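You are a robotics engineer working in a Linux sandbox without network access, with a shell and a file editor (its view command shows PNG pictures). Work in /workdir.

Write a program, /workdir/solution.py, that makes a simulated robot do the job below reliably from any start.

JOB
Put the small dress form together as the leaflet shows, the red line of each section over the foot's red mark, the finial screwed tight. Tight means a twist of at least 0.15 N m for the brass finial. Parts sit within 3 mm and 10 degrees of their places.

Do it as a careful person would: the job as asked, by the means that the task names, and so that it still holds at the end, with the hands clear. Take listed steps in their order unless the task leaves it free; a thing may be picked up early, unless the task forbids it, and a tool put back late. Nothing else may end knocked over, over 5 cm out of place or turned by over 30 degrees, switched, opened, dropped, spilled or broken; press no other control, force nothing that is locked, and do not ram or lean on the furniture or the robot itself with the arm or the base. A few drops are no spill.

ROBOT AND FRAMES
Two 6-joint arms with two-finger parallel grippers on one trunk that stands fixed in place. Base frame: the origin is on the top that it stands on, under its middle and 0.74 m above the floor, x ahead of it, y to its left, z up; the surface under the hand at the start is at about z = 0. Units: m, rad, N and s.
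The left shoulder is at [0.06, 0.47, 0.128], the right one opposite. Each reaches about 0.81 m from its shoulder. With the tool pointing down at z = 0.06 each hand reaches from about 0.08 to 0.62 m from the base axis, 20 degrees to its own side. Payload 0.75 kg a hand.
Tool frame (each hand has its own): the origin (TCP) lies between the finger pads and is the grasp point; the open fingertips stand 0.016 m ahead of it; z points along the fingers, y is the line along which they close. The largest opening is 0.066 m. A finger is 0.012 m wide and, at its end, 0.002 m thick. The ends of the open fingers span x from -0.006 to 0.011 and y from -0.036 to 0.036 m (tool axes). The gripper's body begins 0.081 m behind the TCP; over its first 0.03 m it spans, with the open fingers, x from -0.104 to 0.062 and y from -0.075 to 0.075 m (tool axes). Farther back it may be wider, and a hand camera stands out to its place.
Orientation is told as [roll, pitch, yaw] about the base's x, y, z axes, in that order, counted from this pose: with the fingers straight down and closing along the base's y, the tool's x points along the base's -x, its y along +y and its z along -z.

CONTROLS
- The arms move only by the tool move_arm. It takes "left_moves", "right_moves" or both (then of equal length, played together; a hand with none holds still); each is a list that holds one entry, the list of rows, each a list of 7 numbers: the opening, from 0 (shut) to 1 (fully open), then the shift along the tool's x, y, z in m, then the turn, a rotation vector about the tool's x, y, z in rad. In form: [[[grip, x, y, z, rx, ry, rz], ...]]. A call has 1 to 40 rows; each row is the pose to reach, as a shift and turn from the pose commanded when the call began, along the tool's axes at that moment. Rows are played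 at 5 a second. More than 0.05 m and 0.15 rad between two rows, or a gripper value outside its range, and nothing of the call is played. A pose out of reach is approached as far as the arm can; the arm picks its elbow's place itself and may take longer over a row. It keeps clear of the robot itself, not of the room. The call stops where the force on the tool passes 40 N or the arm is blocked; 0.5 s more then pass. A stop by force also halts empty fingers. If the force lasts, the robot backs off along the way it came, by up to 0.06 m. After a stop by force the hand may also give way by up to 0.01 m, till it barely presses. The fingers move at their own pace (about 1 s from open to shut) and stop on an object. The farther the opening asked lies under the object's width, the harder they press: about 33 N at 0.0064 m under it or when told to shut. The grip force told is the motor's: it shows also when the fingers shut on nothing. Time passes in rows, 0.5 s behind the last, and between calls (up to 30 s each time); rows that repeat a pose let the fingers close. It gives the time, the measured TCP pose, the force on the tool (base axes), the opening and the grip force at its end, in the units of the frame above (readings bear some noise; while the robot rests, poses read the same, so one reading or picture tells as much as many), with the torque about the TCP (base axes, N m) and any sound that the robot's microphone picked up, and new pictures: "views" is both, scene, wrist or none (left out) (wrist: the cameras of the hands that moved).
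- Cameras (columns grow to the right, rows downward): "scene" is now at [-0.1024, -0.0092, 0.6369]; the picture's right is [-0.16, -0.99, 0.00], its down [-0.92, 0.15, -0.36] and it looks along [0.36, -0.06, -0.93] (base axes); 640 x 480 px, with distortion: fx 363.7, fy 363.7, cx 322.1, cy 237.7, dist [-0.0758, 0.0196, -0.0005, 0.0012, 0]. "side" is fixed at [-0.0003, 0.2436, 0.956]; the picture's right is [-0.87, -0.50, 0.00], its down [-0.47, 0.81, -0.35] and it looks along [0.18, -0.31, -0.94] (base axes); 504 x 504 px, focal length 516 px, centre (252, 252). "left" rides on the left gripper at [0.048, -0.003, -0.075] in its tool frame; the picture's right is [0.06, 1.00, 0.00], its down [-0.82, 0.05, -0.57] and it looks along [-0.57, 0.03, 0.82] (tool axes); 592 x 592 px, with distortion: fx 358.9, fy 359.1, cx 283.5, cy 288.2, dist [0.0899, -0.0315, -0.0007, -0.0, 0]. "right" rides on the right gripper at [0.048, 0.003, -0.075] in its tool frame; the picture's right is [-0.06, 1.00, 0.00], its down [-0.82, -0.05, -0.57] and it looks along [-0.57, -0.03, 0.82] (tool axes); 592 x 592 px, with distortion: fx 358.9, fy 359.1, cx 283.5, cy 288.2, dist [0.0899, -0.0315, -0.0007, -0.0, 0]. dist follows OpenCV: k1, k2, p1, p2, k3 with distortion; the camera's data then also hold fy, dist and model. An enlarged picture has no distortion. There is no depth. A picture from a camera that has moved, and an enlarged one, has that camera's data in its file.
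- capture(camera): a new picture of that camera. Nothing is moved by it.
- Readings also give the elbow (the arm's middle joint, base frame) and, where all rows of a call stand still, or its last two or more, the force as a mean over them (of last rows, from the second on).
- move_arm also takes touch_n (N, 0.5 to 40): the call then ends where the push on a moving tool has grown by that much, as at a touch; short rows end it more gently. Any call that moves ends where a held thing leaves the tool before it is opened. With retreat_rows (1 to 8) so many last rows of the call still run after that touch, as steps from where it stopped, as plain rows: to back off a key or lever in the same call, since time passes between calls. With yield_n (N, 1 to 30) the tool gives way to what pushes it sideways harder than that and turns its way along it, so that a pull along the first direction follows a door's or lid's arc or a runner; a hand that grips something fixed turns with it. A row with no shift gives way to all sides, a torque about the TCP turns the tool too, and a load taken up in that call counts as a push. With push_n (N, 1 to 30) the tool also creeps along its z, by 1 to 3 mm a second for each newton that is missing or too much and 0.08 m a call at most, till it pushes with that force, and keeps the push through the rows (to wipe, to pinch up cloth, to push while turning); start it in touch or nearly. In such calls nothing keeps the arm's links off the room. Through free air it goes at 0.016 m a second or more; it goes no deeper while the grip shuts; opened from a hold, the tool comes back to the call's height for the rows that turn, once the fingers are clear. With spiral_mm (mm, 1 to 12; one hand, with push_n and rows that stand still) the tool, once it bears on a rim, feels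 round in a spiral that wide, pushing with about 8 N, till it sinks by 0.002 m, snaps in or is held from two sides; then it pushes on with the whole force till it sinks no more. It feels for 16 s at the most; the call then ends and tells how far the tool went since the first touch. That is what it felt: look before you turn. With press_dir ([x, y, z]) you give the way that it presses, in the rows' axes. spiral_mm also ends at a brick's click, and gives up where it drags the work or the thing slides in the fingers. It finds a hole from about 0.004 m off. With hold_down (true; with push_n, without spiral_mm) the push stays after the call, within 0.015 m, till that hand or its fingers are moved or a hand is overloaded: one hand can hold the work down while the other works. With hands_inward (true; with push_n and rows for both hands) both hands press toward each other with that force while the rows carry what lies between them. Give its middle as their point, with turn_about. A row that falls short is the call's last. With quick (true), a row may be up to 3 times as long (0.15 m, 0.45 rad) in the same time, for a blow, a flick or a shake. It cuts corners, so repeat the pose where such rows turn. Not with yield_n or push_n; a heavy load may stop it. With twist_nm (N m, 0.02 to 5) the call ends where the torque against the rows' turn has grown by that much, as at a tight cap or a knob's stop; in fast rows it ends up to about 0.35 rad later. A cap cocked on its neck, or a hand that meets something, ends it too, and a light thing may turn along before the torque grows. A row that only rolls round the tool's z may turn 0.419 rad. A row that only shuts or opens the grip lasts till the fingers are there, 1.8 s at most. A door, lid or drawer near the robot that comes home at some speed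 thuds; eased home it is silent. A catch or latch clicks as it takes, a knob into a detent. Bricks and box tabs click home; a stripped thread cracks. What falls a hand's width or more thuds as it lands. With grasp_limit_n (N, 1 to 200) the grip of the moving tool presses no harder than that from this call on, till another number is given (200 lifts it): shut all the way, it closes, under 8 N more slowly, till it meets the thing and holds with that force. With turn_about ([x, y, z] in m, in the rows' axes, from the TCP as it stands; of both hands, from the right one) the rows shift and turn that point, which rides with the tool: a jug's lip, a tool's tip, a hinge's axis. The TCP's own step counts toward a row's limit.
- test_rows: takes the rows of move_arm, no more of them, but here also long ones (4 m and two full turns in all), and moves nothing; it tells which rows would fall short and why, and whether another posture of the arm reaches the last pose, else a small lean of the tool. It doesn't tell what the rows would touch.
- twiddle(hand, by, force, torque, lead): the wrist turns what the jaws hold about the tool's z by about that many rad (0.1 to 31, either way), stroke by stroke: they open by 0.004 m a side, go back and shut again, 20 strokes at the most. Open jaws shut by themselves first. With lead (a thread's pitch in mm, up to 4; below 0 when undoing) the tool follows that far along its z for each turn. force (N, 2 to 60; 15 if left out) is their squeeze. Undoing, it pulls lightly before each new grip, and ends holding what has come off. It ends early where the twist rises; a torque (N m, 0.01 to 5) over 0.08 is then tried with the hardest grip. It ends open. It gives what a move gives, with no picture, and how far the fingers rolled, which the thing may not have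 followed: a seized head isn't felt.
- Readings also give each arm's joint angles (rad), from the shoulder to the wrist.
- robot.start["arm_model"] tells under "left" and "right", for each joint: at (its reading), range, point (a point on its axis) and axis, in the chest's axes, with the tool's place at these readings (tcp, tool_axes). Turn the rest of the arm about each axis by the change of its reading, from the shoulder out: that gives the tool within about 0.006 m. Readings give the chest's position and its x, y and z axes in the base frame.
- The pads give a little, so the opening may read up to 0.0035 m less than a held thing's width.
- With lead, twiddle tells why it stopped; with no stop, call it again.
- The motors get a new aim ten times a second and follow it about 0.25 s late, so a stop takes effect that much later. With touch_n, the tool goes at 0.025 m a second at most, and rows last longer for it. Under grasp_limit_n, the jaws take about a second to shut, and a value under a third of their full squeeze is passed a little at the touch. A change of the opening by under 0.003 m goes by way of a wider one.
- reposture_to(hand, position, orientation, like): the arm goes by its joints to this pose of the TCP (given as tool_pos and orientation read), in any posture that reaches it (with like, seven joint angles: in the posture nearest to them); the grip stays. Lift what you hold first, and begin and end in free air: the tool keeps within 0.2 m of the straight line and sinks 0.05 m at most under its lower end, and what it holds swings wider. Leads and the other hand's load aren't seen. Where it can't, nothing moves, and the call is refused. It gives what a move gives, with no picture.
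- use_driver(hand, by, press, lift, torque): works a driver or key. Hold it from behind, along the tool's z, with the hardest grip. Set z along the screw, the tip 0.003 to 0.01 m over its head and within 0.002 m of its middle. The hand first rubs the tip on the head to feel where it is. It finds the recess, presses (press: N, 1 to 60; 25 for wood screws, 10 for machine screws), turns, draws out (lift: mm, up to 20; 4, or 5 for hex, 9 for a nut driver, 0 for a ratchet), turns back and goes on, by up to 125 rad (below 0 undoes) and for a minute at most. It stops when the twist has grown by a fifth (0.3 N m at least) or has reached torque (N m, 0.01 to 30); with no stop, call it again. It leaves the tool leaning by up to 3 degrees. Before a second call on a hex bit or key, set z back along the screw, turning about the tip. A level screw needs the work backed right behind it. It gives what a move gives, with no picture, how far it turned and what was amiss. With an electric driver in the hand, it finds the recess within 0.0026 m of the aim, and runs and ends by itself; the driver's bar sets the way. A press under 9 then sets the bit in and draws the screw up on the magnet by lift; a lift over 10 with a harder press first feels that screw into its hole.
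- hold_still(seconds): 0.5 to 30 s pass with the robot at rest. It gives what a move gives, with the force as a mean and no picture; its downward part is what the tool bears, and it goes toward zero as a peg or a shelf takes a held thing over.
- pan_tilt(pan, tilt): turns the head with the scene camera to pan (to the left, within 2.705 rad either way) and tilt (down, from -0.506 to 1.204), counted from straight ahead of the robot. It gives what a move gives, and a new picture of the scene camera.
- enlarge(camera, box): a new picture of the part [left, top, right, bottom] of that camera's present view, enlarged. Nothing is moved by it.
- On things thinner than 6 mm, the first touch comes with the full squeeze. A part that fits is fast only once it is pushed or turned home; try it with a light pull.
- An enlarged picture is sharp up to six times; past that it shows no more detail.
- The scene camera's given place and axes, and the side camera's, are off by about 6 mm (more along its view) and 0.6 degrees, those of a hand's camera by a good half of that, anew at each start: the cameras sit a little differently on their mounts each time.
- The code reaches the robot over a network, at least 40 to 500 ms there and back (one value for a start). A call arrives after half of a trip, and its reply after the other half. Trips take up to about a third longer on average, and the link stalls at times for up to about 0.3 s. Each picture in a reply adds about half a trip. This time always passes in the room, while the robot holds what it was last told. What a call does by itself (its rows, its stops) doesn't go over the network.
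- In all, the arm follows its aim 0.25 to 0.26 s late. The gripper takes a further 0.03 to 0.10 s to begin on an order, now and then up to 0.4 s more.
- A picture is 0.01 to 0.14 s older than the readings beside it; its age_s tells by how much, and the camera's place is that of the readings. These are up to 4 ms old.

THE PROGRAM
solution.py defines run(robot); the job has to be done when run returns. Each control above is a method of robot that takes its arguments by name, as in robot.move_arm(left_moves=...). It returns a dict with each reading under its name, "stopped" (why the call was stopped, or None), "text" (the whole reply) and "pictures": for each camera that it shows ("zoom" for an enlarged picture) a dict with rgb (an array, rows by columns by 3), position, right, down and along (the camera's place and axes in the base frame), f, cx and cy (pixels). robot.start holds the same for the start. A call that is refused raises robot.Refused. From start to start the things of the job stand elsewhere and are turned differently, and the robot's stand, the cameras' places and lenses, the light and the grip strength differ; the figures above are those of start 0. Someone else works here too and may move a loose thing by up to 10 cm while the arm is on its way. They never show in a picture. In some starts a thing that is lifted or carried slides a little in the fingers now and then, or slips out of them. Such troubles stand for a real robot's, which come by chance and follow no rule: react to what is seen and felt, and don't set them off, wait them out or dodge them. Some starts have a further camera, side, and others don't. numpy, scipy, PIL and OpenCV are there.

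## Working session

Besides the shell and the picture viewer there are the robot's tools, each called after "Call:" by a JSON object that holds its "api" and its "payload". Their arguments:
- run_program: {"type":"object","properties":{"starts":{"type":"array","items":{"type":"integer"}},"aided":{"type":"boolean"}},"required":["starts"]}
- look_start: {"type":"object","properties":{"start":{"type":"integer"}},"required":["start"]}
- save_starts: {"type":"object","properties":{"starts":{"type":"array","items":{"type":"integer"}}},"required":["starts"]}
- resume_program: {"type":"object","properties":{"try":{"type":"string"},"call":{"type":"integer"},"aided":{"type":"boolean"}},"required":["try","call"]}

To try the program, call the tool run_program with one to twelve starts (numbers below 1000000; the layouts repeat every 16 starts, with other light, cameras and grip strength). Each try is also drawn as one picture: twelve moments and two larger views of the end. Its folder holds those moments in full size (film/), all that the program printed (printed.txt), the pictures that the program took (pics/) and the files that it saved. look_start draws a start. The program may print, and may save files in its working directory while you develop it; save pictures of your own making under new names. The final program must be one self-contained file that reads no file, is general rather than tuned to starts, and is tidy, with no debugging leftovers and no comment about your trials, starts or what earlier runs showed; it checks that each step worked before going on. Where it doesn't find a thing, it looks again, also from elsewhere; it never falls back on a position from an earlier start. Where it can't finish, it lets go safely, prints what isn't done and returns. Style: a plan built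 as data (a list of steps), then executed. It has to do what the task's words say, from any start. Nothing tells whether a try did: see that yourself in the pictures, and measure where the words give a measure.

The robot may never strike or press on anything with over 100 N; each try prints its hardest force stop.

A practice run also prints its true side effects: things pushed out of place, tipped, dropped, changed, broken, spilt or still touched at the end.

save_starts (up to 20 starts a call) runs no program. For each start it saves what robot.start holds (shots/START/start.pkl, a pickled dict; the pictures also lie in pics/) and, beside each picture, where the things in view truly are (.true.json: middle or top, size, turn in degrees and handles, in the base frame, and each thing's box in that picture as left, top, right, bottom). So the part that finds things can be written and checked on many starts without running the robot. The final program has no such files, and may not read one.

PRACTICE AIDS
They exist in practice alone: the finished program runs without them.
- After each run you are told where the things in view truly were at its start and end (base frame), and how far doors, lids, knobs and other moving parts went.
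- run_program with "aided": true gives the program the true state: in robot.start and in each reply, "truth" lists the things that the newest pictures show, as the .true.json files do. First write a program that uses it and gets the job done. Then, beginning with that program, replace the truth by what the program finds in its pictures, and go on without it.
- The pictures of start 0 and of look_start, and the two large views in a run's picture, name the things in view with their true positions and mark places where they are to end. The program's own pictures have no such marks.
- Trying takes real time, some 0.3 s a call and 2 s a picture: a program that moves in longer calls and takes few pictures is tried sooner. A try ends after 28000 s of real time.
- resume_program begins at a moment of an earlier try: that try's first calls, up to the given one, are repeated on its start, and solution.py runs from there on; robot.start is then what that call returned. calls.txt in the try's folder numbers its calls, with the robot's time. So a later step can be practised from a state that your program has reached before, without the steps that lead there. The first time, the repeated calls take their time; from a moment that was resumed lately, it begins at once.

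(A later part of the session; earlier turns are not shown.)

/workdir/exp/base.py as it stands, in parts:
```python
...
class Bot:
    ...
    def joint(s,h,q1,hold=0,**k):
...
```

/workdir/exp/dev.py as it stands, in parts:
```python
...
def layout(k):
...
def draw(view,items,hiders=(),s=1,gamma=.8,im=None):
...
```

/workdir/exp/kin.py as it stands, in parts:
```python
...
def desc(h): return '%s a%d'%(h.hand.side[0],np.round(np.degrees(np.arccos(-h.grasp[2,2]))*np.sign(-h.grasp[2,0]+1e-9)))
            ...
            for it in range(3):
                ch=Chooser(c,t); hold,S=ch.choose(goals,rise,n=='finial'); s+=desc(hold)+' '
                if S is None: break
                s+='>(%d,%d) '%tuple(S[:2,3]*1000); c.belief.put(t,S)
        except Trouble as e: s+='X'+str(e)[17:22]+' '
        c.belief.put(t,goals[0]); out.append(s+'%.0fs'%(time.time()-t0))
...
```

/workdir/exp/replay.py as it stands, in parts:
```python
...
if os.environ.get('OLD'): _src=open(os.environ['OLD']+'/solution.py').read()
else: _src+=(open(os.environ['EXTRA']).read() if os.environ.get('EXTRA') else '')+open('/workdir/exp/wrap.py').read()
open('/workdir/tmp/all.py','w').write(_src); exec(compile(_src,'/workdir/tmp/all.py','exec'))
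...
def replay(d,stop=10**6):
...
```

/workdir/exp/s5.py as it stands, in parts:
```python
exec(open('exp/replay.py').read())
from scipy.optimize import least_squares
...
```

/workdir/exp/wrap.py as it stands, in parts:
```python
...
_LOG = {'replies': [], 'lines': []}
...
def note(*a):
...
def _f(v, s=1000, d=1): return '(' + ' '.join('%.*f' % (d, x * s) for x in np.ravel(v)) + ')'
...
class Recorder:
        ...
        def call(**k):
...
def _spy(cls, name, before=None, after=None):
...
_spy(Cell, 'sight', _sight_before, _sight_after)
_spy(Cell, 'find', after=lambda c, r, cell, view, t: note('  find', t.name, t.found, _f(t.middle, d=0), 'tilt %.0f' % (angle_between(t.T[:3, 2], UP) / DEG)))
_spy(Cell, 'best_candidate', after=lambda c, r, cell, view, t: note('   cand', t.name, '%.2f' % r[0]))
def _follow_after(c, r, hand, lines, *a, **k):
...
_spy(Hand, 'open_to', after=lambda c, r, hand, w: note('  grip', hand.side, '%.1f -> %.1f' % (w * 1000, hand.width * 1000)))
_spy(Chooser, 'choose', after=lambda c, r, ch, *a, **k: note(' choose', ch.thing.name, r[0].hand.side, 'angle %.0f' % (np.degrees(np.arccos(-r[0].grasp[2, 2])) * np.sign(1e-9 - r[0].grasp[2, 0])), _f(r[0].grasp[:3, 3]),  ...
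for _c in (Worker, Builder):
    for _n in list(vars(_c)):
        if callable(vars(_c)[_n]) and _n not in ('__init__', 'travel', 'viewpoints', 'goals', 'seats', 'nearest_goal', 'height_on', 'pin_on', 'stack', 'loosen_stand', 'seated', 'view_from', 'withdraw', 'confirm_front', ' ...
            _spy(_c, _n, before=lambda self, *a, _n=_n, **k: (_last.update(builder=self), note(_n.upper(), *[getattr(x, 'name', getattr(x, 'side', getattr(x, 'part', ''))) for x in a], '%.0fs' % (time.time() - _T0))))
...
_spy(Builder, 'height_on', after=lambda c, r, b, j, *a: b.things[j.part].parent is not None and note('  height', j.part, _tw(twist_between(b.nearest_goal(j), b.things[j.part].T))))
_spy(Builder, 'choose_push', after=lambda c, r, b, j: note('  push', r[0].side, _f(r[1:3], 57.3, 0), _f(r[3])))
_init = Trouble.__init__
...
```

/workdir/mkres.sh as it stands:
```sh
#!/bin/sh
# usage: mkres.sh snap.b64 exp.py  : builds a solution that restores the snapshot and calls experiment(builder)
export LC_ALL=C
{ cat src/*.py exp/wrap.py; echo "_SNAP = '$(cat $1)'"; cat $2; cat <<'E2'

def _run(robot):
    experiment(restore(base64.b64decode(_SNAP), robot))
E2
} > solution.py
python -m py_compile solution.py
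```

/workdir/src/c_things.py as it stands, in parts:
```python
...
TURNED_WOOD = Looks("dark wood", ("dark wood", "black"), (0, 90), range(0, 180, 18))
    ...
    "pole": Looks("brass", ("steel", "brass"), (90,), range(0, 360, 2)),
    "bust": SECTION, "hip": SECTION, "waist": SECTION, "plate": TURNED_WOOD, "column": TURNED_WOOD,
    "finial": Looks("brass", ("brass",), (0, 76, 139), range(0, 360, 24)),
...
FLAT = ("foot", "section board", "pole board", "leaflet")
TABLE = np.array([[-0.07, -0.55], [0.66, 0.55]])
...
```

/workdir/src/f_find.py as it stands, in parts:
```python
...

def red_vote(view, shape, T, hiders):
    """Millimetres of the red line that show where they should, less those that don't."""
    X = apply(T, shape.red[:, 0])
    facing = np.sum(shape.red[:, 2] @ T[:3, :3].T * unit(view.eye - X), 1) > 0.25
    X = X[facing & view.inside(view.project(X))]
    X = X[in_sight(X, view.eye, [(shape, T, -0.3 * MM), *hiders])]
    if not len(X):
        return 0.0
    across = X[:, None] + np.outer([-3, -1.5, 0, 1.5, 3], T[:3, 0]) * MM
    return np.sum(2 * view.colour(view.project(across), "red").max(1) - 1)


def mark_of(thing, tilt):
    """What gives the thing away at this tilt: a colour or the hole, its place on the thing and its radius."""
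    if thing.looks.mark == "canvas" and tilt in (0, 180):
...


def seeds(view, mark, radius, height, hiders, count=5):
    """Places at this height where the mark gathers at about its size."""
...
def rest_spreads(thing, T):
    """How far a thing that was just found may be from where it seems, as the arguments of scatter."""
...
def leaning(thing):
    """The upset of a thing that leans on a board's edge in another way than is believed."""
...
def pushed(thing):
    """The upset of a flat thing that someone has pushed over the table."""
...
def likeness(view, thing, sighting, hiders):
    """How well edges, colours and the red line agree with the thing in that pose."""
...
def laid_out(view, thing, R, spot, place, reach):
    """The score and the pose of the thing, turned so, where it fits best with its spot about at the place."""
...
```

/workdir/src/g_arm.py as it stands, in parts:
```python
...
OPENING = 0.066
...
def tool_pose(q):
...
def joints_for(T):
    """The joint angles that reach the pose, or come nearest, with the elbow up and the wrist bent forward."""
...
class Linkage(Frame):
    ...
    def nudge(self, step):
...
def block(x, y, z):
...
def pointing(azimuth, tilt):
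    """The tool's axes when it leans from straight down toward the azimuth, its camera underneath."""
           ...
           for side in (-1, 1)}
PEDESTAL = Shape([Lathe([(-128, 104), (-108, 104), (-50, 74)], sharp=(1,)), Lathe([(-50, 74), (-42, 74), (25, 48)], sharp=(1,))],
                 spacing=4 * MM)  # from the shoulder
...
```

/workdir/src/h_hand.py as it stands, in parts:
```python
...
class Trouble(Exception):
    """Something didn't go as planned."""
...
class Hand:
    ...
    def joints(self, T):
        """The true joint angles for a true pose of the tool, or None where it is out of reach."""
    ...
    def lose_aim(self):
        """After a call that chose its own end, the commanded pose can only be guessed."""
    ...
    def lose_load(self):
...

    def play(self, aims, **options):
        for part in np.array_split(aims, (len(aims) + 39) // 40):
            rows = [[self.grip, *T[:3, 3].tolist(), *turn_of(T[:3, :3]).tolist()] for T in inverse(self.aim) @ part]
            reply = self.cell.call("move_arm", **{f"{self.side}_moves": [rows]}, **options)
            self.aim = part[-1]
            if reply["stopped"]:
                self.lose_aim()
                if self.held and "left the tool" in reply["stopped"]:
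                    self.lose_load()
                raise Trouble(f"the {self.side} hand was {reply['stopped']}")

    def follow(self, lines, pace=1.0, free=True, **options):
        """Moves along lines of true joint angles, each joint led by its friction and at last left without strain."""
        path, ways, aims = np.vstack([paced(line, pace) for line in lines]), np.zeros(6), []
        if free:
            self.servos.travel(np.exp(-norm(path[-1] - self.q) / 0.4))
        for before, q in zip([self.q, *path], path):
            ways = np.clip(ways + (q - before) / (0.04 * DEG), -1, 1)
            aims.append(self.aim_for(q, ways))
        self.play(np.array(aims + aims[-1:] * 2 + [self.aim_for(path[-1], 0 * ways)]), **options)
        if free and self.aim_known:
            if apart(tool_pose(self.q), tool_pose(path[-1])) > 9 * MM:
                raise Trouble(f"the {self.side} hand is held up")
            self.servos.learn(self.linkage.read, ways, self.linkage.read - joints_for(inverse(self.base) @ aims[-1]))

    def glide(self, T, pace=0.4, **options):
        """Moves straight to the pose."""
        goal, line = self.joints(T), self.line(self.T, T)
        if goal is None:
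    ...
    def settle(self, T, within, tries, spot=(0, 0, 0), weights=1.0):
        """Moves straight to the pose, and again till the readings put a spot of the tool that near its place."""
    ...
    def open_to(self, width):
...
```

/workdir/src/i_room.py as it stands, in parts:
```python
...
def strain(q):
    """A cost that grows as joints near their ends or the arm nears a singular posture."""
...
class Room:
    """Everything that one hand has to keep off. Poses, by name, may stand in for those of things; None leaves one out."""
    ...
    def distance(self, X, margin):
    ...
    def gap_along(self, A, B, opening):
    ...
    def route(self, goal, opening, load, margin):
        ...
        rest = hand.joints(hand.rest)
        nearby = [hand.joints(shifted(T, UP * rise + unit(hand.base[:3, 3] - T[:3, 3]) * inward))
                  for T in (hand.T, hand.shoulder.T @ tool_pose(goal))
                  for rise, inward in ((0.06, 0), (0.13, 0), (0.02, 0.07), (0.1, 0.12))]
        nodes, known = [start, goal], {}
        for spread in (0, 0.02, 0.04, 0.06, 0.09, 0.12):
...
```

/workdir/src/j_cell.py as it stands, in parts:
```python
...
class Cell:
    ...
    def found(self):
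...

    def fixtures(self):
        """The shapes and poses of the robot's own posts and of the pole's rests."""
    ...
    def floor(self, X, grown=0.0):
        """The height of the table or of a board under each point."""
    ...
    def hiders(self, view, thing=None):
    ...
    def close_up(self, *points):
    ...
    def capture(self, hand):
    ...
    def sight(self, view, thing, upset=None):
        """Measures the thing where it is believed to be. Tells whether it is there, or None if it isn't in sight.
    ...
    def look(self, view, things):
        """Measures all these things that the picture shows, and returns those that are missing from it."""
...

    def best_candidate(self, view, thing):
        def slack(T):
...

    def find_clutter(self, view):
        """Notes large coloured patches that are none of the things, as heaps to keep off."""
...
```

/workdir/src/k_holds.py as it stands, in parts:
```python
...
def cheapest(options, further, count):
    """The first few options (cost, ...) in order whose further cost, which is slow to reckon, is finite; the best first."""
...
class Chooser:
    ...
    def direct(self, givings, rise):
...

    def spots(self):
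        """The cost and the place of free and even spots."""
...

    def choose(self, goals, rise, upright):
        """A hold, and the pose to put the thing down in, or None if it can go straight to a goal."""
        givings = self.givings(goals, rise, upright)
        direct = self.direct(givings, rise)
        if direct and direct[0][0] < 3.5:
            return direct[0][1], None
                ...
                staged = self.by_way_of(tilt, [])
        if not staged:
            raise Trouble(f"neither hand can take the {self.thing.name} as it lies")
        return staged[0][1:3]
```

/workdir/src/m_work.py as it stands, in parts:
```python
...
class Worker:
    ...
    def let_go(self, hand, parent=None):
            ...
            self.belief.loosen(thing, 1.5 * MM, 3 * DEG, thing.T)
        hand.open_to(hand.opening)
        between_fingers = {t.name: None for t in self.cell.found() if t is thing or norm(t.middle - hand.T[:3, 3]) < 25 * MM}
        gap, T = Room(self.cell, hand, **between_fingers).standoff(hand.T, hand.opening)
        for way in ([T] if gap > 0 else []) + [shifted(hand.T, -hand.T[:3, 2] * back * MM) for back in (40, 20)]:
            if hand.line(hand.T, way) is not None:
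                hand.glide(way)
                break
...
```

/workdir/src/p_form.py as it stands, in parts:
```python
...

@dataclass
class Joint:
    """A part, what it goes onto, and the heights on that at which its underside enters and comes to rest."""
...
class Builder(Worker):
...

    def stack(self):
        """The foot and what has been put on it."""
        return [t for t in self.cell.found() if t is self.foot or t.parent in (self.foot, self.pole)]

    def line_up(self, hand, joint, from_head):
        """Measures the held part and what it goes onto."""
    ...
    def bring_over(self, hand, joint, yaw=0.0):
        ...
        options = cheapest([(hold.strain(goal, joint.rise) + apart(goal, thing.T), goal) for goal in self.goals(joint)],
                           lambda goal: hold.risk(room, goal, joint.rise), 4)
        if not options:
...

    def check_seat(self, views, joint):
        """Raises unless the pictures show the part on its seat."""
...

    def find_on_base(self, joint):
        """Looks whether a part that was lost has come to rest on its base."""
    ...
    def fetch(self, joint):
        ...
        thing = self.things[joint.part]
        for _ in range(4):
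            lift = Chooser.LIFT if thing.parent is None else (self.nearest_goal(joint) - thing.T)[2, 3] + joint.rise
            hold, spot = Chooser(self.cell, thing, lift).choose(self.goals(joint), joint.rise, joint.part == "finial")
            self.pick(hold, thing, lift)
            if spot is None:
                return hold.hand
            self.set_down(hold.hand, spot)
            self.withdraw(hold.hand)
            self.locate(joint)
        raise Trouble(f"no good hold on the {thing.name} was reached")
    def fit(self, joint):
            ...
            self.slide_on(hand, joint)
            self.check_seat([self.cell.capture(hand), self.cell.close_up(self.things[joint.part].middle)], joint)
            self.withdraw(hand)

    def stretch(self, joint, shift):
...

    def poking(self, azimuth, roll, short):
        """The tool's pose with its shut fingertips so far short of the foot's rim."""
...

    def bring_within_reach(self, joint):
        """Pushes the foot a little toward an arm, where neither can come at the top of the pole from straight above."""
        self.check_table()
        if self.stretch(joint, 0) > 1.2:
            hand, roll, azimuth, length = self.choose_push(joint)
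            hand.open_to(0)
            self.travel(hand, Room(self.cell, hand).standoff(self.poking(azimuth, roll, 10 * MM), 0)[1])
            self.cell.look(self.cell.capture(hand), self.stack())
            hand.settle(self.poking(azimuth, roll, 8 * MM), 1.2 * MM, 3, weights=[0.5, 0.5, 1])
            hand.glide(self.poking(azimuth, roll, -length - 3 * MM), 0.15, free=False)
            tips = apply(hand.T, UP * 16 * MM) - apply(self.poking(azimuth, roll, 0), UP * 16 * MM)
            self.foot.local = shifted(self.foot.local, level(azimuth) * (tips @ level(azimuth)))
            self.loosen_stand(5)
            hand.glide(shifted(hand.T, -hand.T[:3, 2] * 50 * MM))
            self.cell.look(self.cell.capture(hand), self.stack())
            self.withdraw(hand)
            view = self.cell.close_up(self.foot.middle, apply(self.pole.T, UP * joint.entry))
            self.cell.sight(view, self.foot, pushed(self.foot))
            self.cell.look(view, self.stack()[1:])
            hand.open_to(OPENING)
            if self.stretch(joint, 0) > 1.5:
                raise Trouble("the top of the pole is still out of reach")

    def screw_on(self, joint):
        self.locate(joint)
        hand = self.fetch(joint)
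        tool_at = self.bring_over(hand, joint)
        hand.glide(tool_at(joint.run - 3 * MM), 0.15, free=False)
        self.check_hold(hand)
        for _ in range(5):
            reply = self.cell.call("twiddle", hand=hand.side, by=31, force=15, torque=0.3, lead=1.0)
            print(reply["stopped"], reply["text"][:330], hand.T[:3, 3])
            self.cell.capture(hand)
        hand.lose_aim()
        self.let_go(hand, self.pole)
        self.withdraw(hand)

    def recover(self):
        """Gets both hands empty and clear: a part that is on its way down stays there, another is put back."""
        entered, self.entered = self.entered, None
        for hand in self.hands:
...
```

View /workdir/tmp/a.png

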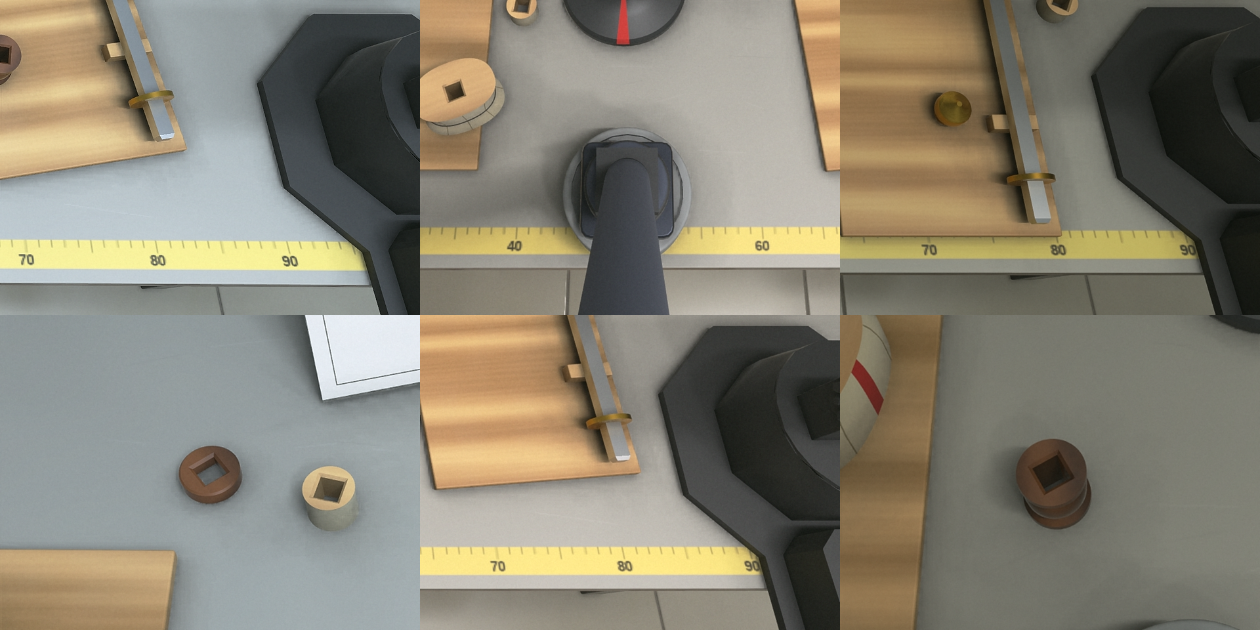

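```bash
cd /workdir && export LC_ALL=C OMP_NUM_THREADS=1 && cat > exp/s7.py <<'EOF'
exec(open('exp/replay.py').read())
ims=[]
def after(c,r,view,thing,hiders,slack):
    if thing.name in('plate','column'):
        seen=[]
        for s,T in r:
            m=apply(T,thing.shape.middle)
            if all(norm((m-o)[:2])>0.03 for o in seen):
                seen.append(m); f=view.fit(thing.shape,T,T,np.eye(6)*1e-10,hiders,(1.3,)); w=[view.colour(p,*n).mean() for p,n,_ in patches(view,thing,T)]
                print('  ',thing.name,view.rgb.shape[1],'%.2f'%s,_f(m,d=0),'tilt %.0f'%(angle_between(T[:3,2],UP)/DEG),'share %.2f n%d in %.2f out %.2f'%(f.share,f.count,*w))
        if r and view.rgb.shape[1]<1000: ims.append(cv2.resize(draw(view,[(thing.shape,r[0][1])],hiders,1),(420,315)))
_c=candidates
def candidates(*a): r=_c(*a); after(None,r,*a); return r
for r in (22,23,26):
    L=layout(r); print(r,L['plate']['centre'],L['column']['centre']); _LOG['replies'].clear(); replay('runs/011_start%d'%r,13)
cv2.imwrite('tmp/a.png',np.vstack([np.hstack(ims[0::2]),np.hstack(ims[1::2])]))
EOF
python exp/s7.py
```

```text
22 [0.341, 0.163, 0.005] [0.113, -0.146, 0.026]
   plate 1828 0.83 (341 166 17) tilt 2 share 0.81 n93 in 1.00 out 0.00
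   plate 1828 0.59 (118 -153 24) tilt 18 share 0.66 n109 in 0.98 out 0.36
   plate 1828 0.11 (30 197 10) tilt 1 share 0.13 n121 in 0.76 out 0.26
   plate 1828 0.08 (228 -241 21) tilt 87 share 0.19 n54 in 0.70 out 0.28
   plate 640 0.87 (338 165 21) tilt 1 share 0.86 n189 in 1.00 out 0.00
   plate 640 0.03 (327 105 21) tilt 91 share 0.21 n153 in 0.20 out 0.00
   column 1828 0.85 (109 -146 33) tilt 2 share 0.83 n143 in 0.96 out 0.23
   column 1828 0.11 (32 194 21) tilt 81 share 0.24 n120 in 0.47 out 0.08
   column 640 0.14 (110 -126 24) tilt 8 share 0.18 n242 in 0.74 out 0.27
23 [-0.006, 0.195, 0.005] [0.206, -0.098, 0.018]
   plate 1822 0.79 (211 -94 23) tilt 4 share 0.57 n110 in 1.00 out 0.19
   plate 1822 0.72 (-7 199 9) tilt 9 share 0.70 n123 in 1.00 out 0.00
   plate 1822 0.21 (209 -284 20) tilt 82 share 0.27 n69 in 0.70 out 0.23
   plate 1822 0.06 (297 -285 23) tilt 87 share 0.24 n47 in 0.29 out 0.12
   plate 1822 0.06 (46 311 11) tilt 3 share 0.04 n113 in 0.70 out 0.20
   plate 640 0.58 (215 -95 17) tilt 21 share 0.63 n189 in 1.00 out 0.19
   plate 640 -0.02 (181 -89 19) tilt 81 share 0.09 n92 in 0.43 out 0.26
   column 1822 0.66 (-6 202 -1) tilt 17 share 0.69 n93 in 1.00 out 0.00
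   column 1822 0.18 (38 297 23) tilt 80 share 0.24 n122 in 0.58 out 0.13
   column 640 0.54 (-6 201 -0) tilt 17 share 0.59 n170 in 1.00 out 0.00
26 [0.249, 0.091, 0.005] [0.118, 0.063, 0.018]
   plate 1829 0.77 (125 64 19) tilt 15 share 0.73 n103 in 1.00 out 0.18
   plate 1829 0.76 (251 91 6) tilt 3 share 0.75 n102 in 1.00 out 0.00
   plate 1829 0.05 (28 219 19) tilt 90 share 0.17 n25 in 0.41 out 0.21
   plate 1829 -0.04 (201 294 22) tilt 89 share 0.10 n20 in 0.31 out 0.17
   plate 640 0.72 (122 63 29) tilt 15 share 0.73 n197 in 1.00 out 0.17
   plate 640 0.19 (206 152 22) tilt 93 share 0.24 n25 in 0.42 out 0.15
   column 1829 0.57 (240 88 13) tilt 8 share 0.26 n121 in 0.56 out 0.00
   column 640 0.33 (240 88 10) tilt 3 share 0.36 n256 in 0.53 out 0.00
```

View /workdir/tmp/a.png

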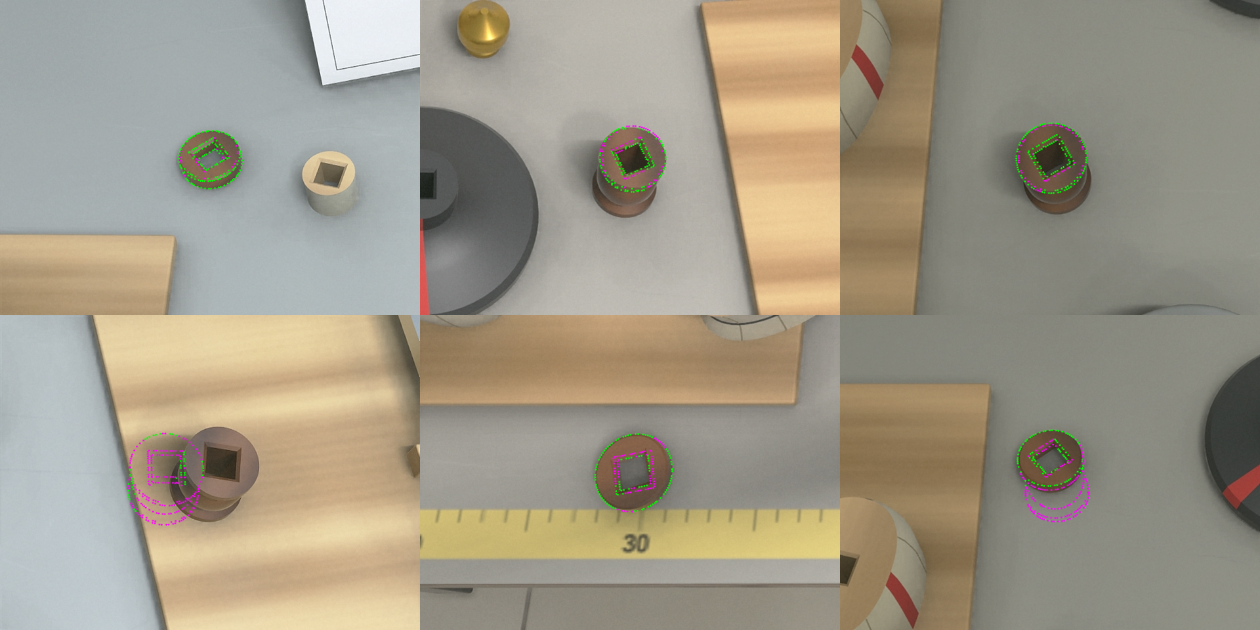

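```bash
cd /workdir && export LC_ALL=C OMP_NUM_THREADS=1 && cp -r src old/src_ctx4 && cat > tmp/ed.py <<'EOF'
import re
def sub(f,a,b,n=1):
    p='/workdir/src/'+f; s=open(p).read(); assert s.count(a)>=1,(f,a[:60]); assert n!=1 or s.count(a)==1,(f,'many',a[:60]); open(p,'w').write(s.replace(a,b))
def cut(f,a,b,new):
    """replace from the start of a up to (not including) b; b=None: to the end"""
    p='/workdir/src/'+f; s=open(p).read(); i=s.index(a); j=len(s) if b is None else s.index(b,i); open(p,'w').write(s[:i]+new+s[j:])
EOF
cat > tmp/e1.py <<'EOF'
exec(open('/workdir/tmp/ed.py').read())
# red vote
cut('f_find.py','def red_vote','def mark_of','''def red_vote(view, shape, T, hiders):
    """Millimetres of the red line that show where they should, less those that face the camera well and don't."""
    X = apply(T, shape.red[:, 0])
    facing = np.sum(shape.red[:, 2] @ T[:3, :3].T * unit(view.eye - X), 1)
    shown = np.flatnonzero((facing > 0.2) & view.inside(view.project(X)))
    shown = shown[in_sight(X[shown], view.eye, [(shape, T, -0.3 * MM), *hiders])]
    if not len(shown):
        return 0.0
    across = X[shown, None] + np.outer([-3, -1.5, 0, 1.5, 3], T[:3, 0]) * MM
    red = view.colour(view.project(across), "red").max(1)
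    return red.sum() - (np.sum(facing[shown] > 0.5) if red.sum() < 3 else 0)


''')
cut('f_find.py','def candidates',None,'''def refined(view, thing, T, hiders, slack):
    """Likeness and pose of the thing, fitted from T on. Slack is the covariance that the camera's error adds."""
    sighting = view.fit(thing.shape, T, T, scatter(T, *rest_spreads(thing, T)) + slack(T), hiders)
    tilt = angle_between(sighting.T[:3, 2], UP) / DEG
    off = min(abs(tilt - abs(resting)) for resting in thing.looks.tilts) * DEG
    return likeness(view, thing, sighting, hiders) - 0.04 * (tilt > 45) - 0.5 * off ** 2, sighting.T


def candidates(view, thing, hiders, slack):
    """Likeness and pose of the thing wherever it may be."""
    results = []
    for tilt in thing.looks.tilts:
        mark, spot, radius = mark_of(thing, tilt)
        tipped = about_x(tilt * DEG)
        height = spot @ tipped[2] - (thing.shape.cloud @ tipped[2]).min() + (0 if thing.name in FLAT else 5 * MM)
        for place in seeds(view, mark, radius, height, hiders):
            tried = [laid_out(view, thing, about_z(yaw * DEG) @ tipped, spot, place, 4 * MM + 0.5 * radius)
                     for yaw in thing.looks.turns]
            results += [refined(view, thing, T, hiders, slack)
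                        for score, T in sorted(tried, key=lambda t: -t[0])[:3] if score > 0.4]
    return results
''')
cut('j_cell.py','    def best_candidate','    def find_clutter','''    def slack(self, view):
        """The covariance that the camera's error adds to a pose."""
        covariance = self.belief.covariance(view.camera)
        return lambda T: lever(T[:3, 3] - view.eye) @ covariance @ lever(T[:3, 3] - view.eye).T

    def options(self, view, thing):
        """Likeness, pose and middle of the thing wherever it may be and no other thing is."""
        if thing not in view.maps:
            view.maps[thing] = [(score, T, apply(T, thing.shape.middle))
                                for score, T in candidates(view, thing, self.hiders(view, thing), self.slack(view))]
        taken = [other.middle for other in self.found() if other.looks is thing.looks]
        return [option for option in view.maps[thing] if all(norm((option[2] - at)[:2]) > 22 * MM for at in taken)]

    def best_option(self, view, thing):
        """The likeliest pose that leaves the lost things which look like this one their own places."""
        rivals = [self.options(view, other) for other in self.things.values()
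                  if other.looks is thing.looks and other is not thing and not other.found]

        def merit(option):
            return option[0] + sum(max([0.45] + [score for score, _, at in rival if norm((at - option[2])[:2]) > 22 * MM])
                                   for rival in rivals)

        return max(self.options(view, thing), key=merit, default=(0.0, None))[:2]

    def find(self, view, thing):
        """Searches the picture for the thing; a small or doubtful one is looked at again from close up."""
        thing.found, thing.front = False, 0.0
        score, T = self.best_option(view, thing)
        if score > 0.3 and view.camera is self.scene and thing.name not in (*FLAT, "pole"):
            if score < 0.8 or not len(thing.shape.red):
                middle = apply(T, thing.shape.middle)
                view = self.close_up(middle)
                near = [option[:2] for option in self.options(view, thing) if norm((option[2] - middle)[:2]) < 30 * MM]
                score, T = max([refined(view, thing, T, self.hiders(view, thing), self.slack(view)), *near],
                               key=lambda option: option[0])
        if score > (0.25 if thing.name == "leaflet" else 0.5):
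            self.place(view, thing, T)
            if score < 0.8 and thing.name not in (*FLAT, "pole"):
                self.sight(view, thing, leaning(thing))

''')
sub('c_things.py','"plate": TURNED_WOOD, "column": TURNED_WOOD,','"column": TURNED_WOOD, "plate": TURNED_WOOD,')
# keep-clear shapes
cut('g_arm.py','PEDESTAL =',None,'''# What the robot keeps its own arms off: each pedestal, from its shoulder, and the head's mast.
PEDESTAL = Shape([Lathe([(-128, 107), (-36, 105)], power=2.7), Lathe([(-36, 66), (25, 54)])], spacing=4 * MM)
MAST = Shape([Lathe([(0, 60), (16, 60)]), block((-42, 42), (-42, 42), (0, 58)),
              Prism([(40, -42, 22, -29, 29), (600, -182, -118, -29, 29)])], spacing=6 * MM)
''')
# hand
cut('h_hand.py','    def play','    def follow','''    def play(self, aims, **options):
        """Sends the aims as rows. Tells whether they were cut short by the twist that was asked for."""
        for part in np.array_split(aims, (len(aims) + 39) // 40):
            rows = [[self.grip, *T[:3, 3].tolist(), *turn_of(T[:3, :3]).tolist()] for T in inverse(self.aim) @ part]
            reply = self.cell.call("move_arm", **{f"{self.side}_moves": [rows]}, **options)
            self.aim = part[-1]
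            stop = reply["stopped"] or "out of reach" in reply["text"] and "unable to reach a pose"
            if stop:
                self.lose_aim()
                if "torque grew" in stop:
                    return True
                if self.held and "left the tool" in stop:
                    self.lose_load()
                raise Trouble(f"the {self.side} hand was {stop}")
        return False

    def roll_to(self, angle, advance=0.0, step=0.41, **options):
        """Rolls the tool till its last joint reads the angle, and advances it along its axis meanwhile."""
        change = angle - joints_for(inverse(self.base) @ self.aim)[5]
        shares = np.linspace(0, 1, int(abs(change) / step) + 2)[1:]
        return self.play(np.array([self.aim @ pose(about_z(change * t), UP * advance * t) for t in shares]), **options)

    def twist(self):
        """The torque against rolling on, as the mean of a few readings."""
        readings = [self.cell.call("hold_still", seconds=0.5)[f"{self.side}_torque"] for _ in range(3)]
        return -np.mean(readings, 0) @ self.T[:3, 2]

''')
sub('h_hand.py','''> 9 * MM:
''','''> 9 * MM:
                self.lose_aim()
''')
# routes
sub('i_room.py','''        nearby = [hand.joints(shifted(T, UP * rise + unit(hand.base[:3, 3] - T[:3, 3]) * inward))
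                  for T in (hand.T, hand.shoulder.T @ tool_pose(goal))
                  for rise, inward in ((0.06, 0), (0.13, 0), (0.02, 0.07), (0.1, 0.12))]
''','''        nearby = [hand.joints(shifted(T, UP * rise + unit(hand.base[:3, 3] - T[:3, 3]) * inward - T[:3, 2] * back))
                  for T in (hand.T, hand.shoulder.T @ tool_pose(goal)) for rise, inward, back in
                  ((0.06, 0, 0), (0.13, 0, 0), (0.02, 0.07, 0), (0.1, 0.12, 0), (0, 0, 0.06), (0.03, 0.03, 0.04))]
''')
# chooser: no way to take it
sub('k_holds.py','''        """A hold, and the pose to put the thing down in, or None if it can go straight to a goal."""''','''        """A hold, if there is one, and the pose to put the thing down in unless it can go straight to a goal."""''')
sub('k_holds.py','''        if not staged:
            raise Trouble(f"neither hand can take the {self.thing.name} as it lies")
        return staged[0][1:3]''','''        return staged[0][1:3] if staged else (None, None)''')
# let go
cut('m_work.py','        hand.open_to(hand.opening)\n        between','        for way in','''        between_fingers = {t.name: None for t in self.cell.found() if t is thing or norm(t.middle - hand.T[:3, 3]) < 25 * MM}
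        room = Room(self.cell, hand, **between_fingers)
        hand.open_to(OPENING if room.gap(hand.q, OPENING, grasping=True) > 5 * MM else hand.opening)
        gap, T = room.standoff(hand.T, hand.opening)
''')
open('/workdir/src/m_work.py','a').write('''
    def choose_push(self, thing, gain):
        """The hand, its first pose and the shift of the push that costs least. The gain is the cost of a shift."""
        cell, X = self.cell, apply(thing.T, thing.shape.cloud)
        riders = {other.name: None for other in cell.riding_on(thing)}
        rooms = {hand: (Room(cell, hand), Room(cell, hand, **riders)) for hand in self.hands}
        tips = np.array([*thing.middle[:2], X[:, 2].min() + min(thing.shape.height / 2 if thing.name not in FLAT else 4.5 * MM, 9 * MM)])
        options = []
        for azimuth, length in itertools.product(np.arange(36) * np.pi / 18, np.arange(15, 100, 5) * MM):
            way, cost = level(azimuth), gain(level(azimuth) * length)
            swept = np.vstack([X[::40] + way * length * t for t in (0.3, 0.6, 1)])
            if cost == np.inf or swept[:, 0].min() < TABLE[0, 0] + 10 * MM or (cell.floor(swept, 2 * MM) > swept[:, 2] + 2 * MM).any():
                continue
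            behind = np.max((tips - X[norm(np.cross(X - tips, way)) < 5 * MM]) @ way)
            for hand, aside, roll in itertools.product(self.hands, (0, 45 * DEG, -45 * DEG), (-np.pi / 2, np.pi / 2)):
                R = pointing(azimuth + aside, 45 * DEG) @ about_z(roll)
                first = pose(R, tips - way * (behind + 8 * MM) - R[:, 2] * 16 * MM)
                strains = strain(hand.joints(first)) + strain(hand.joints(shifted(first, way * (length + 8 * MM))))
                options.append((cost + strains + abs(aside), hand, first, way * length))

        def risk(hand, first, shift):
            gap = min(rooms[hand][0].standoff(first, 0)[0],
                      rooms[hand][1].gap_along(first, shifted(first, shift + unit(shift) * 8 * MM), 0))
            free = gap > 0 and rooms[hand][1].distance(X[::10] + shift, 0) >= min(5 * MM, rooms[hand][1].distance(X[::10], 0))
            return np.exp(-gap / (4 * MM)) if free else np.inf

        options = cheapest(options, risk, 8)
        if not options:
            raise Trouble(f"the {thing.name} can't be pushed to a better place")
        return options[0][1:]

    def push(self, thing, gain):
        """Pushes the thing over the table with the shut fingertips, and measures it afresh."""
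        cell = self.cell
        hand, first, shift = self.choose_push(thing, gain)
        first = inverse(thing.T) @ first
        hand.open_to(0)
        self.travel(hand, Room(cell, hand).standoff(thing.T @ first, 0)[1])
        if thing in cell.look(cell.capture(hand), cell.found()):
            raise Trouble(f"the {thing.name} isn't where it was")
        hand.settle(thing.T @ first, 1.2 * MM, 3, weights=[0.5, 0.5, 1])
        last = shifted(thing.T @ first, shift + unit(shift) * 8 * MM)
        hand.glide(last, 0.15, free=False)
        hand.glide(shifted(last, unit(shift) * np.clip((last - hand.T)[:3, 3] @ unit(shift), 0, 10 * MM)), 0.15, free=False)
        thing.local = shifted(thing.local, shift - unit(shift) * ((last - hand.T)[:3, 3] @ unit(shift)))
        self.belief.loosen(thing, np.array([5, 5, 0.1]) * MM, np.array([0.1, 0.1, 5]) * DEG, pose(None, thing.middle))
        hand.glide(shifted(hand.T, -hand.T[:3, 2] * 40 * MM - unit(shift) * 5 * MM))
        cell.look(cell.capture(hand), cell.riding_on(thing))
        self.withdraw(hand)
        hand.open_to(OPENING)
        view = cell.close_up(*(other.middle for other in cell.riding_on(thing)))
        if not cell.sight(view, thing, pushed(thing)) and thing is not cell.foot:
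            thing.found = False
        cell.look(view, cell.found())

    def make_room(self, thing):
        """Pushes a thing that no hand can take away from what is round it."""
        room, X = Room(self.cell, self.hands[0], **{thing.name: None}), apply(thing.T, thing.shape.cloud[::40])
        self.push(thing, lambda shift: 6 * np.exp(-room.tree.query(X + shift)[0].min() / 0.03) + norm(shift) / 0.06)
''')
sub('j_cell.py','''    def fixtures(self):''','''    def riding_on(self, thing):
        """The thing and all that has been put on it."""
        return [thing] + [rider for other in self.found() if other.parent is thing for rider in self.riding_on(other)]

    def fixtures(self):''')
# form
cut('p_form.py','    def stack(self)','    def line_up','''    def stack(self):
        return self.cell.riding_on(self.foot)

''')
sub('p_form.py','lambda goal: hold.risk(room, goal, joint.rise), 4)','lambda goal: hold.risk(room, shifted(goal, UP * 5 * MM), joint.rise - 5 * MM), 4)')
cut('p_form.py','    def check_seat','    def find_on_base','''    def check_seat(self, hand, joint):
        """Raises unless the part that the hand has let go shows on its seat."""
        cell, thing = self.cell, self.things[joint.part]
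        self.pin_on(joint, down=True)
        self.belief.loosen(thing, np.array([0.3, 0.3, 2]) * MM, 1 * DEG, thing.T)
        self.loosen_stand(2)
        near = cell.sight(cell.capture(hand), thing)
        self.withdraw(hand)
        view = cell.close_up(thing.middle, apply(self.things[joint.base].T, UP * joint.seat))
        cell.look(view, [other for other in self.stack() if other is not thing])
        if not cell.sight(view, thing) and not near:
            self.belief.attach(thing, None)
            thing.found = False
        if not self.seated(joint):
            raise Trouble(f"the {thing.name} doesn't sit on its place")
        self.pin_on(joint, down=True)

''')
sub('p_form.py','''            self.pick(hold, thing, lift)
            if spot is None:
                return hold.hand
            self.set_down(hold.hand, spot)
            self.withdraw(hold.hand)
''','''            if hold is None:
                self.make_room(thing)
            else:
                self.pick(hold, thing, lift)
                if spot is None:
                    return hold.hand
                self.set_down(hold.hand, spot)
                self.withdraw(hold.hand)
''')
sub('p_form.py','''            self.check_seat([self.cell.capture(hand), self.cell.close_up(self.things[joint.part].middle)], joint)
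            self.withdraw(hand)
''','''            self.check_seat(hand, joint)
''')
cut('p_form.py','    def poking',None,'''    def bring_within_reach(self, joint):
        """Pushes the foot a little toward an arm, where neither can come at the top of the pole from straight above."""
        self.check_table()
        if self.stretch(joint, 0) > 1.0:
            self.push(self.foot, lambda shift: self.stretch(joint, shift) + norm(shift) / 0.05 + 4 * (norm(shift) > 42 * MM))
            if self.stretch(joint, 0) > 1.5:
                raise Trouble("the top of the pole is still out of reach")

    def start_thread(self, hand, joint):
        """Sets the held finial on the stud, turns it back under a light push till the thread can take, and then on."""
        thing = hand.held
        if angle_between(thing.T[:3, 2], -hand.T[:3, 2]) > 6 * DEG:
            raise Trouble(f"the {thing.name} sits askew in the fingers")
        for _ in range(3):
            tool_at = self.bring_over(hand, joint)
            hand.glide(tool_at(joint.run - 6 * MM), 0.15, free=False)
            self.loosen_stand(1)
            self.line_up(hand, joint, from_head=False)
            height = self.height_on(joint, 2.5 * MM)
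            if height is not None and height < joint.run - 2.2 * MM:
                break
            hand.glide(shifted(hand.T, UP * 14 * MM))
        else:
            raise Trouble(f"the {thing.name} doesn't go on")
        self.pin_on(joint, down=False)
        self.belief.attach(thing, self.pole)
        hand.held = None
        hand.roll_to(-STROKE, MM)

    def over_finial(self, hand, joint):
        """The tool's pose, at its present roll, for gripping the finial on the stud."""
        T = self.things[joint.part].T
        return pose(swing(hand.T[:3, 2], -self.pole.T[:3, 2]) @ hand.T[:3, :3], apply(T, UP * 21 * MM))

    def grip_anew(self, hand, joint):
        """Opens, rolls back, makes sure that the finial is on the stud and between the fingers, and shuts."""
        thing = self.things[joint.part]
        hand.open_to(40 * MM)
        hand.roll_to(-STROKE)
        self.loosen_stand(1)
        self.belief.loosen(thing, np.array([0.2, 0.2, 1]) * MM, 0.5 * DEG, thing.T)
        if thing in self.cell.look(self.cell.capture(hand), self.stack()) or self.height_on(joint) is None:
            raise Trouble(f"the {thing.name} isn't on the stud")
        hand.settle(self.over_finial(hand, joint), 1.8 * MM, 3, weights=[1, 1, 0.7])
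        hand.open_to(0)
        if not 20 * MM < hand.width < 28.5 * MM:
            raise Trouble(f"the fingers closed to {hand.width / MM:.0f} mm on the {thing.name}")

    def run_down(self, hand, joint):
        """Turns the finial stroke by stroke till it begins to resist."""
        for _ in range(14):
            if hand.roll_to(STROKE, 1.5 * MM, twist_nm=0.12):
                return
            self.things[joint.part].nudge(np.r_[-UP * 0.9 * MM, 0, 0, 0])
            self.grip_anew(hand, joint)
        raise Trouble(f"the {joint.part} doesn't take on the thread")

    def tighten(self, hand, joint):
        """Turns on in small steps, bearing down so that the foot holds, till the twist is well over what is asked."""
        before, twists = self.foot.T, []
        for step in range(11):
            regrip = hand.linkage.read[5] > STROKE - 0.25
            if regrip:
                self.grip_anew(hand, joint)
            hand.roll_to(hand.linkage.read[5] + 0.2, 3 * MM * (regrip or step == 0), 0.07)
            twists.append(hand.twist())
            self.loosen_stand(4)
            self.cell.look(self.cell.capture(hand), self.stack())
            if twists[-1] > 1.5 * TIGHT or angle_between(before[:3, 0], self.foot.T[:3, 0]) > 10 * DEG:
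                break
        if max(twists) < 1.15 * TIGHT:
            raise Trouble(f"the {joint.part} took a twist of only {max(twists):.2f} N m")

    def screw_on(self, joint):
        thing = self.things[joint.part]
        self.locate(joint)
        if thing.parent is self.pole and self.height_on(joint) is not None:
            hold = Chooser(self.cell, thing, 0).from_above()
            hand = hold.hand
            self.approach(hold, thing)
            self.grip_anew(hand, joint)
        else:
            hand = self.fetch(joint)
            self.start_thread(hand, joint)
        self.run_down(hand, joint)
        self.tighten(hand, joint)
        self.let_go(hand)
        self.check_seat(hand, joint)

    def recover(self):
        """Gets both hands empty and clear: a part that is on its way down stays there, another is put back."""
        entered, self.entered = self.entered, None
        for hand in self.hands:
            if hand.held and not entered:
                with suppress(Trouble):
                    self.put_back(hand)
            thing = hand.held
            if thing or hand.grip == 0 or any(norm(t.middle - hand.T[:3, 3]) < 25 * MM for t in self.cell.found()):
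                with suppress(Trouble):
                    self.let_go(hand)
            for _ in range(3):
                with suppress(Trouble):
                    self.withdraw(hand)
            if thing:
                thing.found = False
''')
sub('p_form.py','''@dataclass
class Joint:''','''TIGHT = 0.15  # N m
STROKE = 2.75  # rad of the last joint, either way


@dataclass
class Joint:''')
sub('k_holds.py','''    def spots(self):''','''    def from_above(self):
        """The best hold along the thing's axis for turning it where it is."""
        options = self.direct(self.givings([self.thing.T], 0, upright=True), 0)
        if not options:
            raise Trouble(f"neither hand can come at the {self.thing.name} from above")
        return options[0][1]

    def spots(self):''')
s=open('/workdir/exp/wrap.py').read()
s=s.replace("_spy(Cell, 'best_candidate'","_spy(Cell, 'best_option'")
s=s.replace("note(' choose', ch.thing.name, r[0].hand.side,","note(' choose NONE') if r[0] is None else note(' choose', ch.thing.name, r[0].hand.side,")
s=s.replace("_spy(Builder, 'choose_push', after=lambda c, r, b, j: note('  push', r[0].side, _f(r[1:3], 57.3, 0), _f(r[3])))","_spy(Worker, 'choose_push', after=lambda c, r, *a: note('  push', r[0].side, _f(r[1][:3, 3]), _f(r[1][:3, 2], 1), _f(r[2])))\n_spy(Hand, 'twist', after=lambda c, r, h: note('  twist %.3f' % r, 'q5 %.2f' % h.linkage.read[5], _f(h.T[:3, 3])))\n_spy(Hand, 'roll_to', after=lambda c, r, h, *a, **k: note('  roll', r, 'q5 %.2f' % h.linkage.read[5], _f(h.T[:3, 3])))\n_spy(Cell, 'check_front', after=lambda c, r, cell, v, t, h: t.front < 40 and note('   front', t.name, '%.0f' % t.front))")
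s=s.replace("'stretch', 'poking')","'stretch', 'over_finial')")
open('/workdir/exp/wrap.py','w').write(s)
EOF
python tmp/e1.py && ./build.sh && python - <<'EOF'
s=open('/workdir/exp/kin.py').read()
s=s.replace("hold,S=ch.choose(goals,rise,n=='finial'); s+=desc(hold)+' '","""hold,S=ch.choose(goals,rise,n=='finial')
                if hold is None:
                    w=Worker.__new__(Worker); w.cell,w.hands=c,c.hands; R=[]; w.push=lambda t,g:R.append(w.choose_push(t,g)); w.make_room(t); s+='PUSH%s(%d,%d) '%(R[0][0].side[0],*R[0][2][:2]*1000); c.belief.put(t,shifted(t.T,R[0][2])); continue
                s+=desc(hold)+' '""")
open('/workdir/exp/kin.py','w').write(s)
EOF
(python exp/kin.py 0 8 > tmp/k0.txt 2>&1 & python exp/kin.py 8 16 > tmp/k1.txt 2>&1; wait); cat tmp/k0.txt tmp/k1.txt | cut -c1-230
```

```text
0 pol:r a62 1s | col:r a56 3s | hip:l a0 >(179,260) l a62 6s | wai:r a45 3s | bus:l a15 >(202,196) l a45 5s | nec:l a30 2s | pla:l a30 1s | fin:r a-15 >(80,-179) r a0 11s
1 pol:r a56 1s | col:r a56 8s | hip:l a56 1s | wai:l a45 1s | bus:PUSHl(-82,-47) l a0 >(142,196) l a45 20s | nec:r a30 2s | pla:l a45 3s | fin:r a0 1s
2 pol:r a68 1s | col:r a56 2s | hip:l a56 1s | wai:l a-15 >(260,259) l a56 4s | bus:l a30 2s | nec:r a45 5s | pla:l a15 1s | fin:l a0 1s
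3 pol:r a68 1s | col:r a56 2s | hip:l a0 >(300,80) r a56 4s | wai:l a45 1s | bus:r a56 1s | nec:r a30 1s | pla:l a15 1s | fin:r a-15 >(300,20) l a0 7s
4 pol:r a68 1s | col:r a56 3s | hip:l a-15 >(140,199) r a56 5s | wai:l a-45 >(99,219) l a45 5s | bus:l a45 1s | nec:r a30 2s | pla:l a30 2s | fin:r a0 2s
5 pol:r a68 1s | col:r a56 2s | hip:l a0 >(340,60) r a56 4s | wai:l a-15 >(80,240) l a45 4s | bus:l a30 1s | nec:r a15 1s | pla:l a-30 2s | fin:l a0 >(260,20) r a0 10s
6 pol:r a68 1s | col:r a56 2s | hip:l a-15 >(240,120) r a62 3s | wai:l a-30 >(199,240) l a15 >(199,240) l a15 >(199,240) 12s | bus:l a45 1s | nec:l a30 2s | pla:l a15 1s | fin:r a0 >(320,-19) l a0 7s
7 pol:r a68 1s | col:r a56 6s | hip:l a-15 >(199,260) l a56 5s | wai:l a0 >(240,199) l a56 5s | bus:r a45 1s | nec:l a30 2s | pla:l a15 1s | fin:l a0 1s
8 pol:r a62 2s | col:l a56 16s | hip:PUSHl(75,-27) l a-15 >(338,320) l a56 24s | wai:l a45 2s | bus:l a45 1s | nec:l a30 2s | pla:r a15 1s | fin:r a0 1s
9 pol:r a68 1s | col:l a56 11s | hip:l a-15 >(379,320) l a56 7s | wai:r a45 2s | bus:l a30 2s | nec:r a30 1s | pla:l a15 1s | fin:r a0 >(120,-59) l a0 12s
10 pol:r a68 1s | col:r a56 6s | hip:l a-15 >(159,180) r a56 5s | wai:l a-15 >(80,180) r a56 4s | bus:l a-15 >(123,222) r a56 4s | nec:r a15 8s | pla:r a30 1s | fin:r a0 1s
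11 pol:r a62 1s | col:r a56 2s | hip:l a56 2s | wai:l a15 >(320,59) l a56 6s | bus:l a45 1s | nec:r a15 2s | pla:l a30 1s | fin:r a-30 >(160,-219) r a0 9s
12 pol:r a62 1s | col:r a56 2s | hip:l a-15 >(381,120) r a56 4s | wai:l a-15 >(219,140) r a56 4s | bus:l a-15 >(197,163) r a45 3s | nec:r a30 1s | pla:r a15 1s | fin:r a0 1s
13 pol:r a68 1s | col:r a56 5s | hip:l a56 1s | wai:l a15 >(100,180) l a56 4s | bus:l a-45 0s | nec:r a30 1s | pla:PUSHl(-90,0) l a30 15s | fin:l a-15 >(300,-19) r a0 7s
14 pol:r a62 1s | col:r a56 6s | hip:l a-15 >(358,300) l a56 4s | wai:r a45 1s | bus:l a45 0s | nec:r a30 1s | pla:l a30 1s | fin:r a0 1s
15 pol:r a62 1s | col:r a56 2s | hip:l a56 1s | wai:l a-15 >(80,179) l a56 4s | bus:l a45 1s | nec:r a30 1s | pla:l a15 1s | fin:l a0 1s
```

```bash
cd /workdir && export LC_ALL=C OMP_NUM_THREADS=1 && cat > tmp/e2.py <<'EOF'
exec(open('/workdir/tmp/ed.py').read())
sub('k_holds.py','def choose(self, goals, rise, upright):','def choose(self, goals, rise, upright, fair):')
sub('k_holds.py','''unless it can go straight to a goal."""''','''unless it can go to a goal at a fair cost."""''')
sub('k_holds.py','direct[0][0] < 3.5:','direct[0][0] < fair:')
sub('p_form.py','        for _ in range(4):\n            lift =','        for fair in (3.5, 5, 7, np.inf, np.inf):\n            lift =')
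sub('p_form.py','''hold, spot = Chooser(self.cell, thing, lift).choose(self.goals(joint), joint.rise, joint.part == "finial")''','''chooser = Chooser(self.cell, thing, lift)
            hold, spot = chooser.choose(self.goals(joint), joint.rise, joint.part == "finial", fair)''')
sub('m_work.py','6 * np.exp(-room.tree.query(X + shift)[0].min() / 0.03) + norm(shift) / 0.06','8 * np.exp(-room.tree.query(X + shift)[0].min() / 0.02) + norm(shift) / 0.04')
sub('m_work.py','TABLE[0, 0] + 10 * MM','TABLE[0, 0] + 25 * MM')
EOF
python tmp/e2.py; sed -i "s/n=='finial')$/n=='finial',(3.5,5,7,99)[it])/; s/range(3):/range(4):/" exp/kin.py; (for k in 1 6; do python exp/kin.py $k $((k+1)); done > tmp/k0.txt 2>&1 & for k in 8 13; do python exp/kin.py $k $((k+1)); done > tmp/k1.txt 2>&1; wait); cat tmp/k0.txt tmp/k1.txt | cut -c1-230
cat > exp/x_screw3.py <<'EOF'

def experiment(b):
    hand, joint = b.hands[1], on_pole('finial', 262)
    hand.glide(shifted(hand.T, UP * 14 * MM))
    b.start_thread(hand, joint); b.run_down(hand, joint); b.tighten(hand, joint); b.let_go(hand); b.check_seat(hand, joint)
EOF
./mkres.sh tmp/snap_011_start16_463.b64 exp/x_screw3.py
```

```text
1 pol:r a56 1s | col:r a56 7s | hip:l a56 1s | wai:l a45 1s | bus:PUSHl(-73,-42) l a-15 >(142,196) l a45 14s | nec:r a30 1s | pla:l a45 2s | fin:r a0 1s
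6 pol:r a68 1s | col:r a56 2s | hip:l a-15 >(240,120) r a62 2s | wai:l a-30 >(199,240) l a15 >(199,240) l a45 8s | bus:l a45 1s | nec:l a30 2s | pla:l a15 1s | fin:r a0 >(320,-19) l a0 8s
8 pol:r a62 1s | col:l a56 10s | hip:PUSHl(75,-27) l a-15 >(338,320) l a56 18s | wai:l a45 2s | bus:l a45 1s | nec:l a30 2s | pla:r a15 1s | fin:r a0 1s
13 pol:r a68 1s | col:r a56 6s | hip:l a56 1s | wai:l a15 >(100,180) l a56 4s | bus:l a-45 0s | nec:r a30 1s | pla:PUSHl(93,-16) l a15 14s | fin:l a-15 >(300,-19) r a0 7s
```

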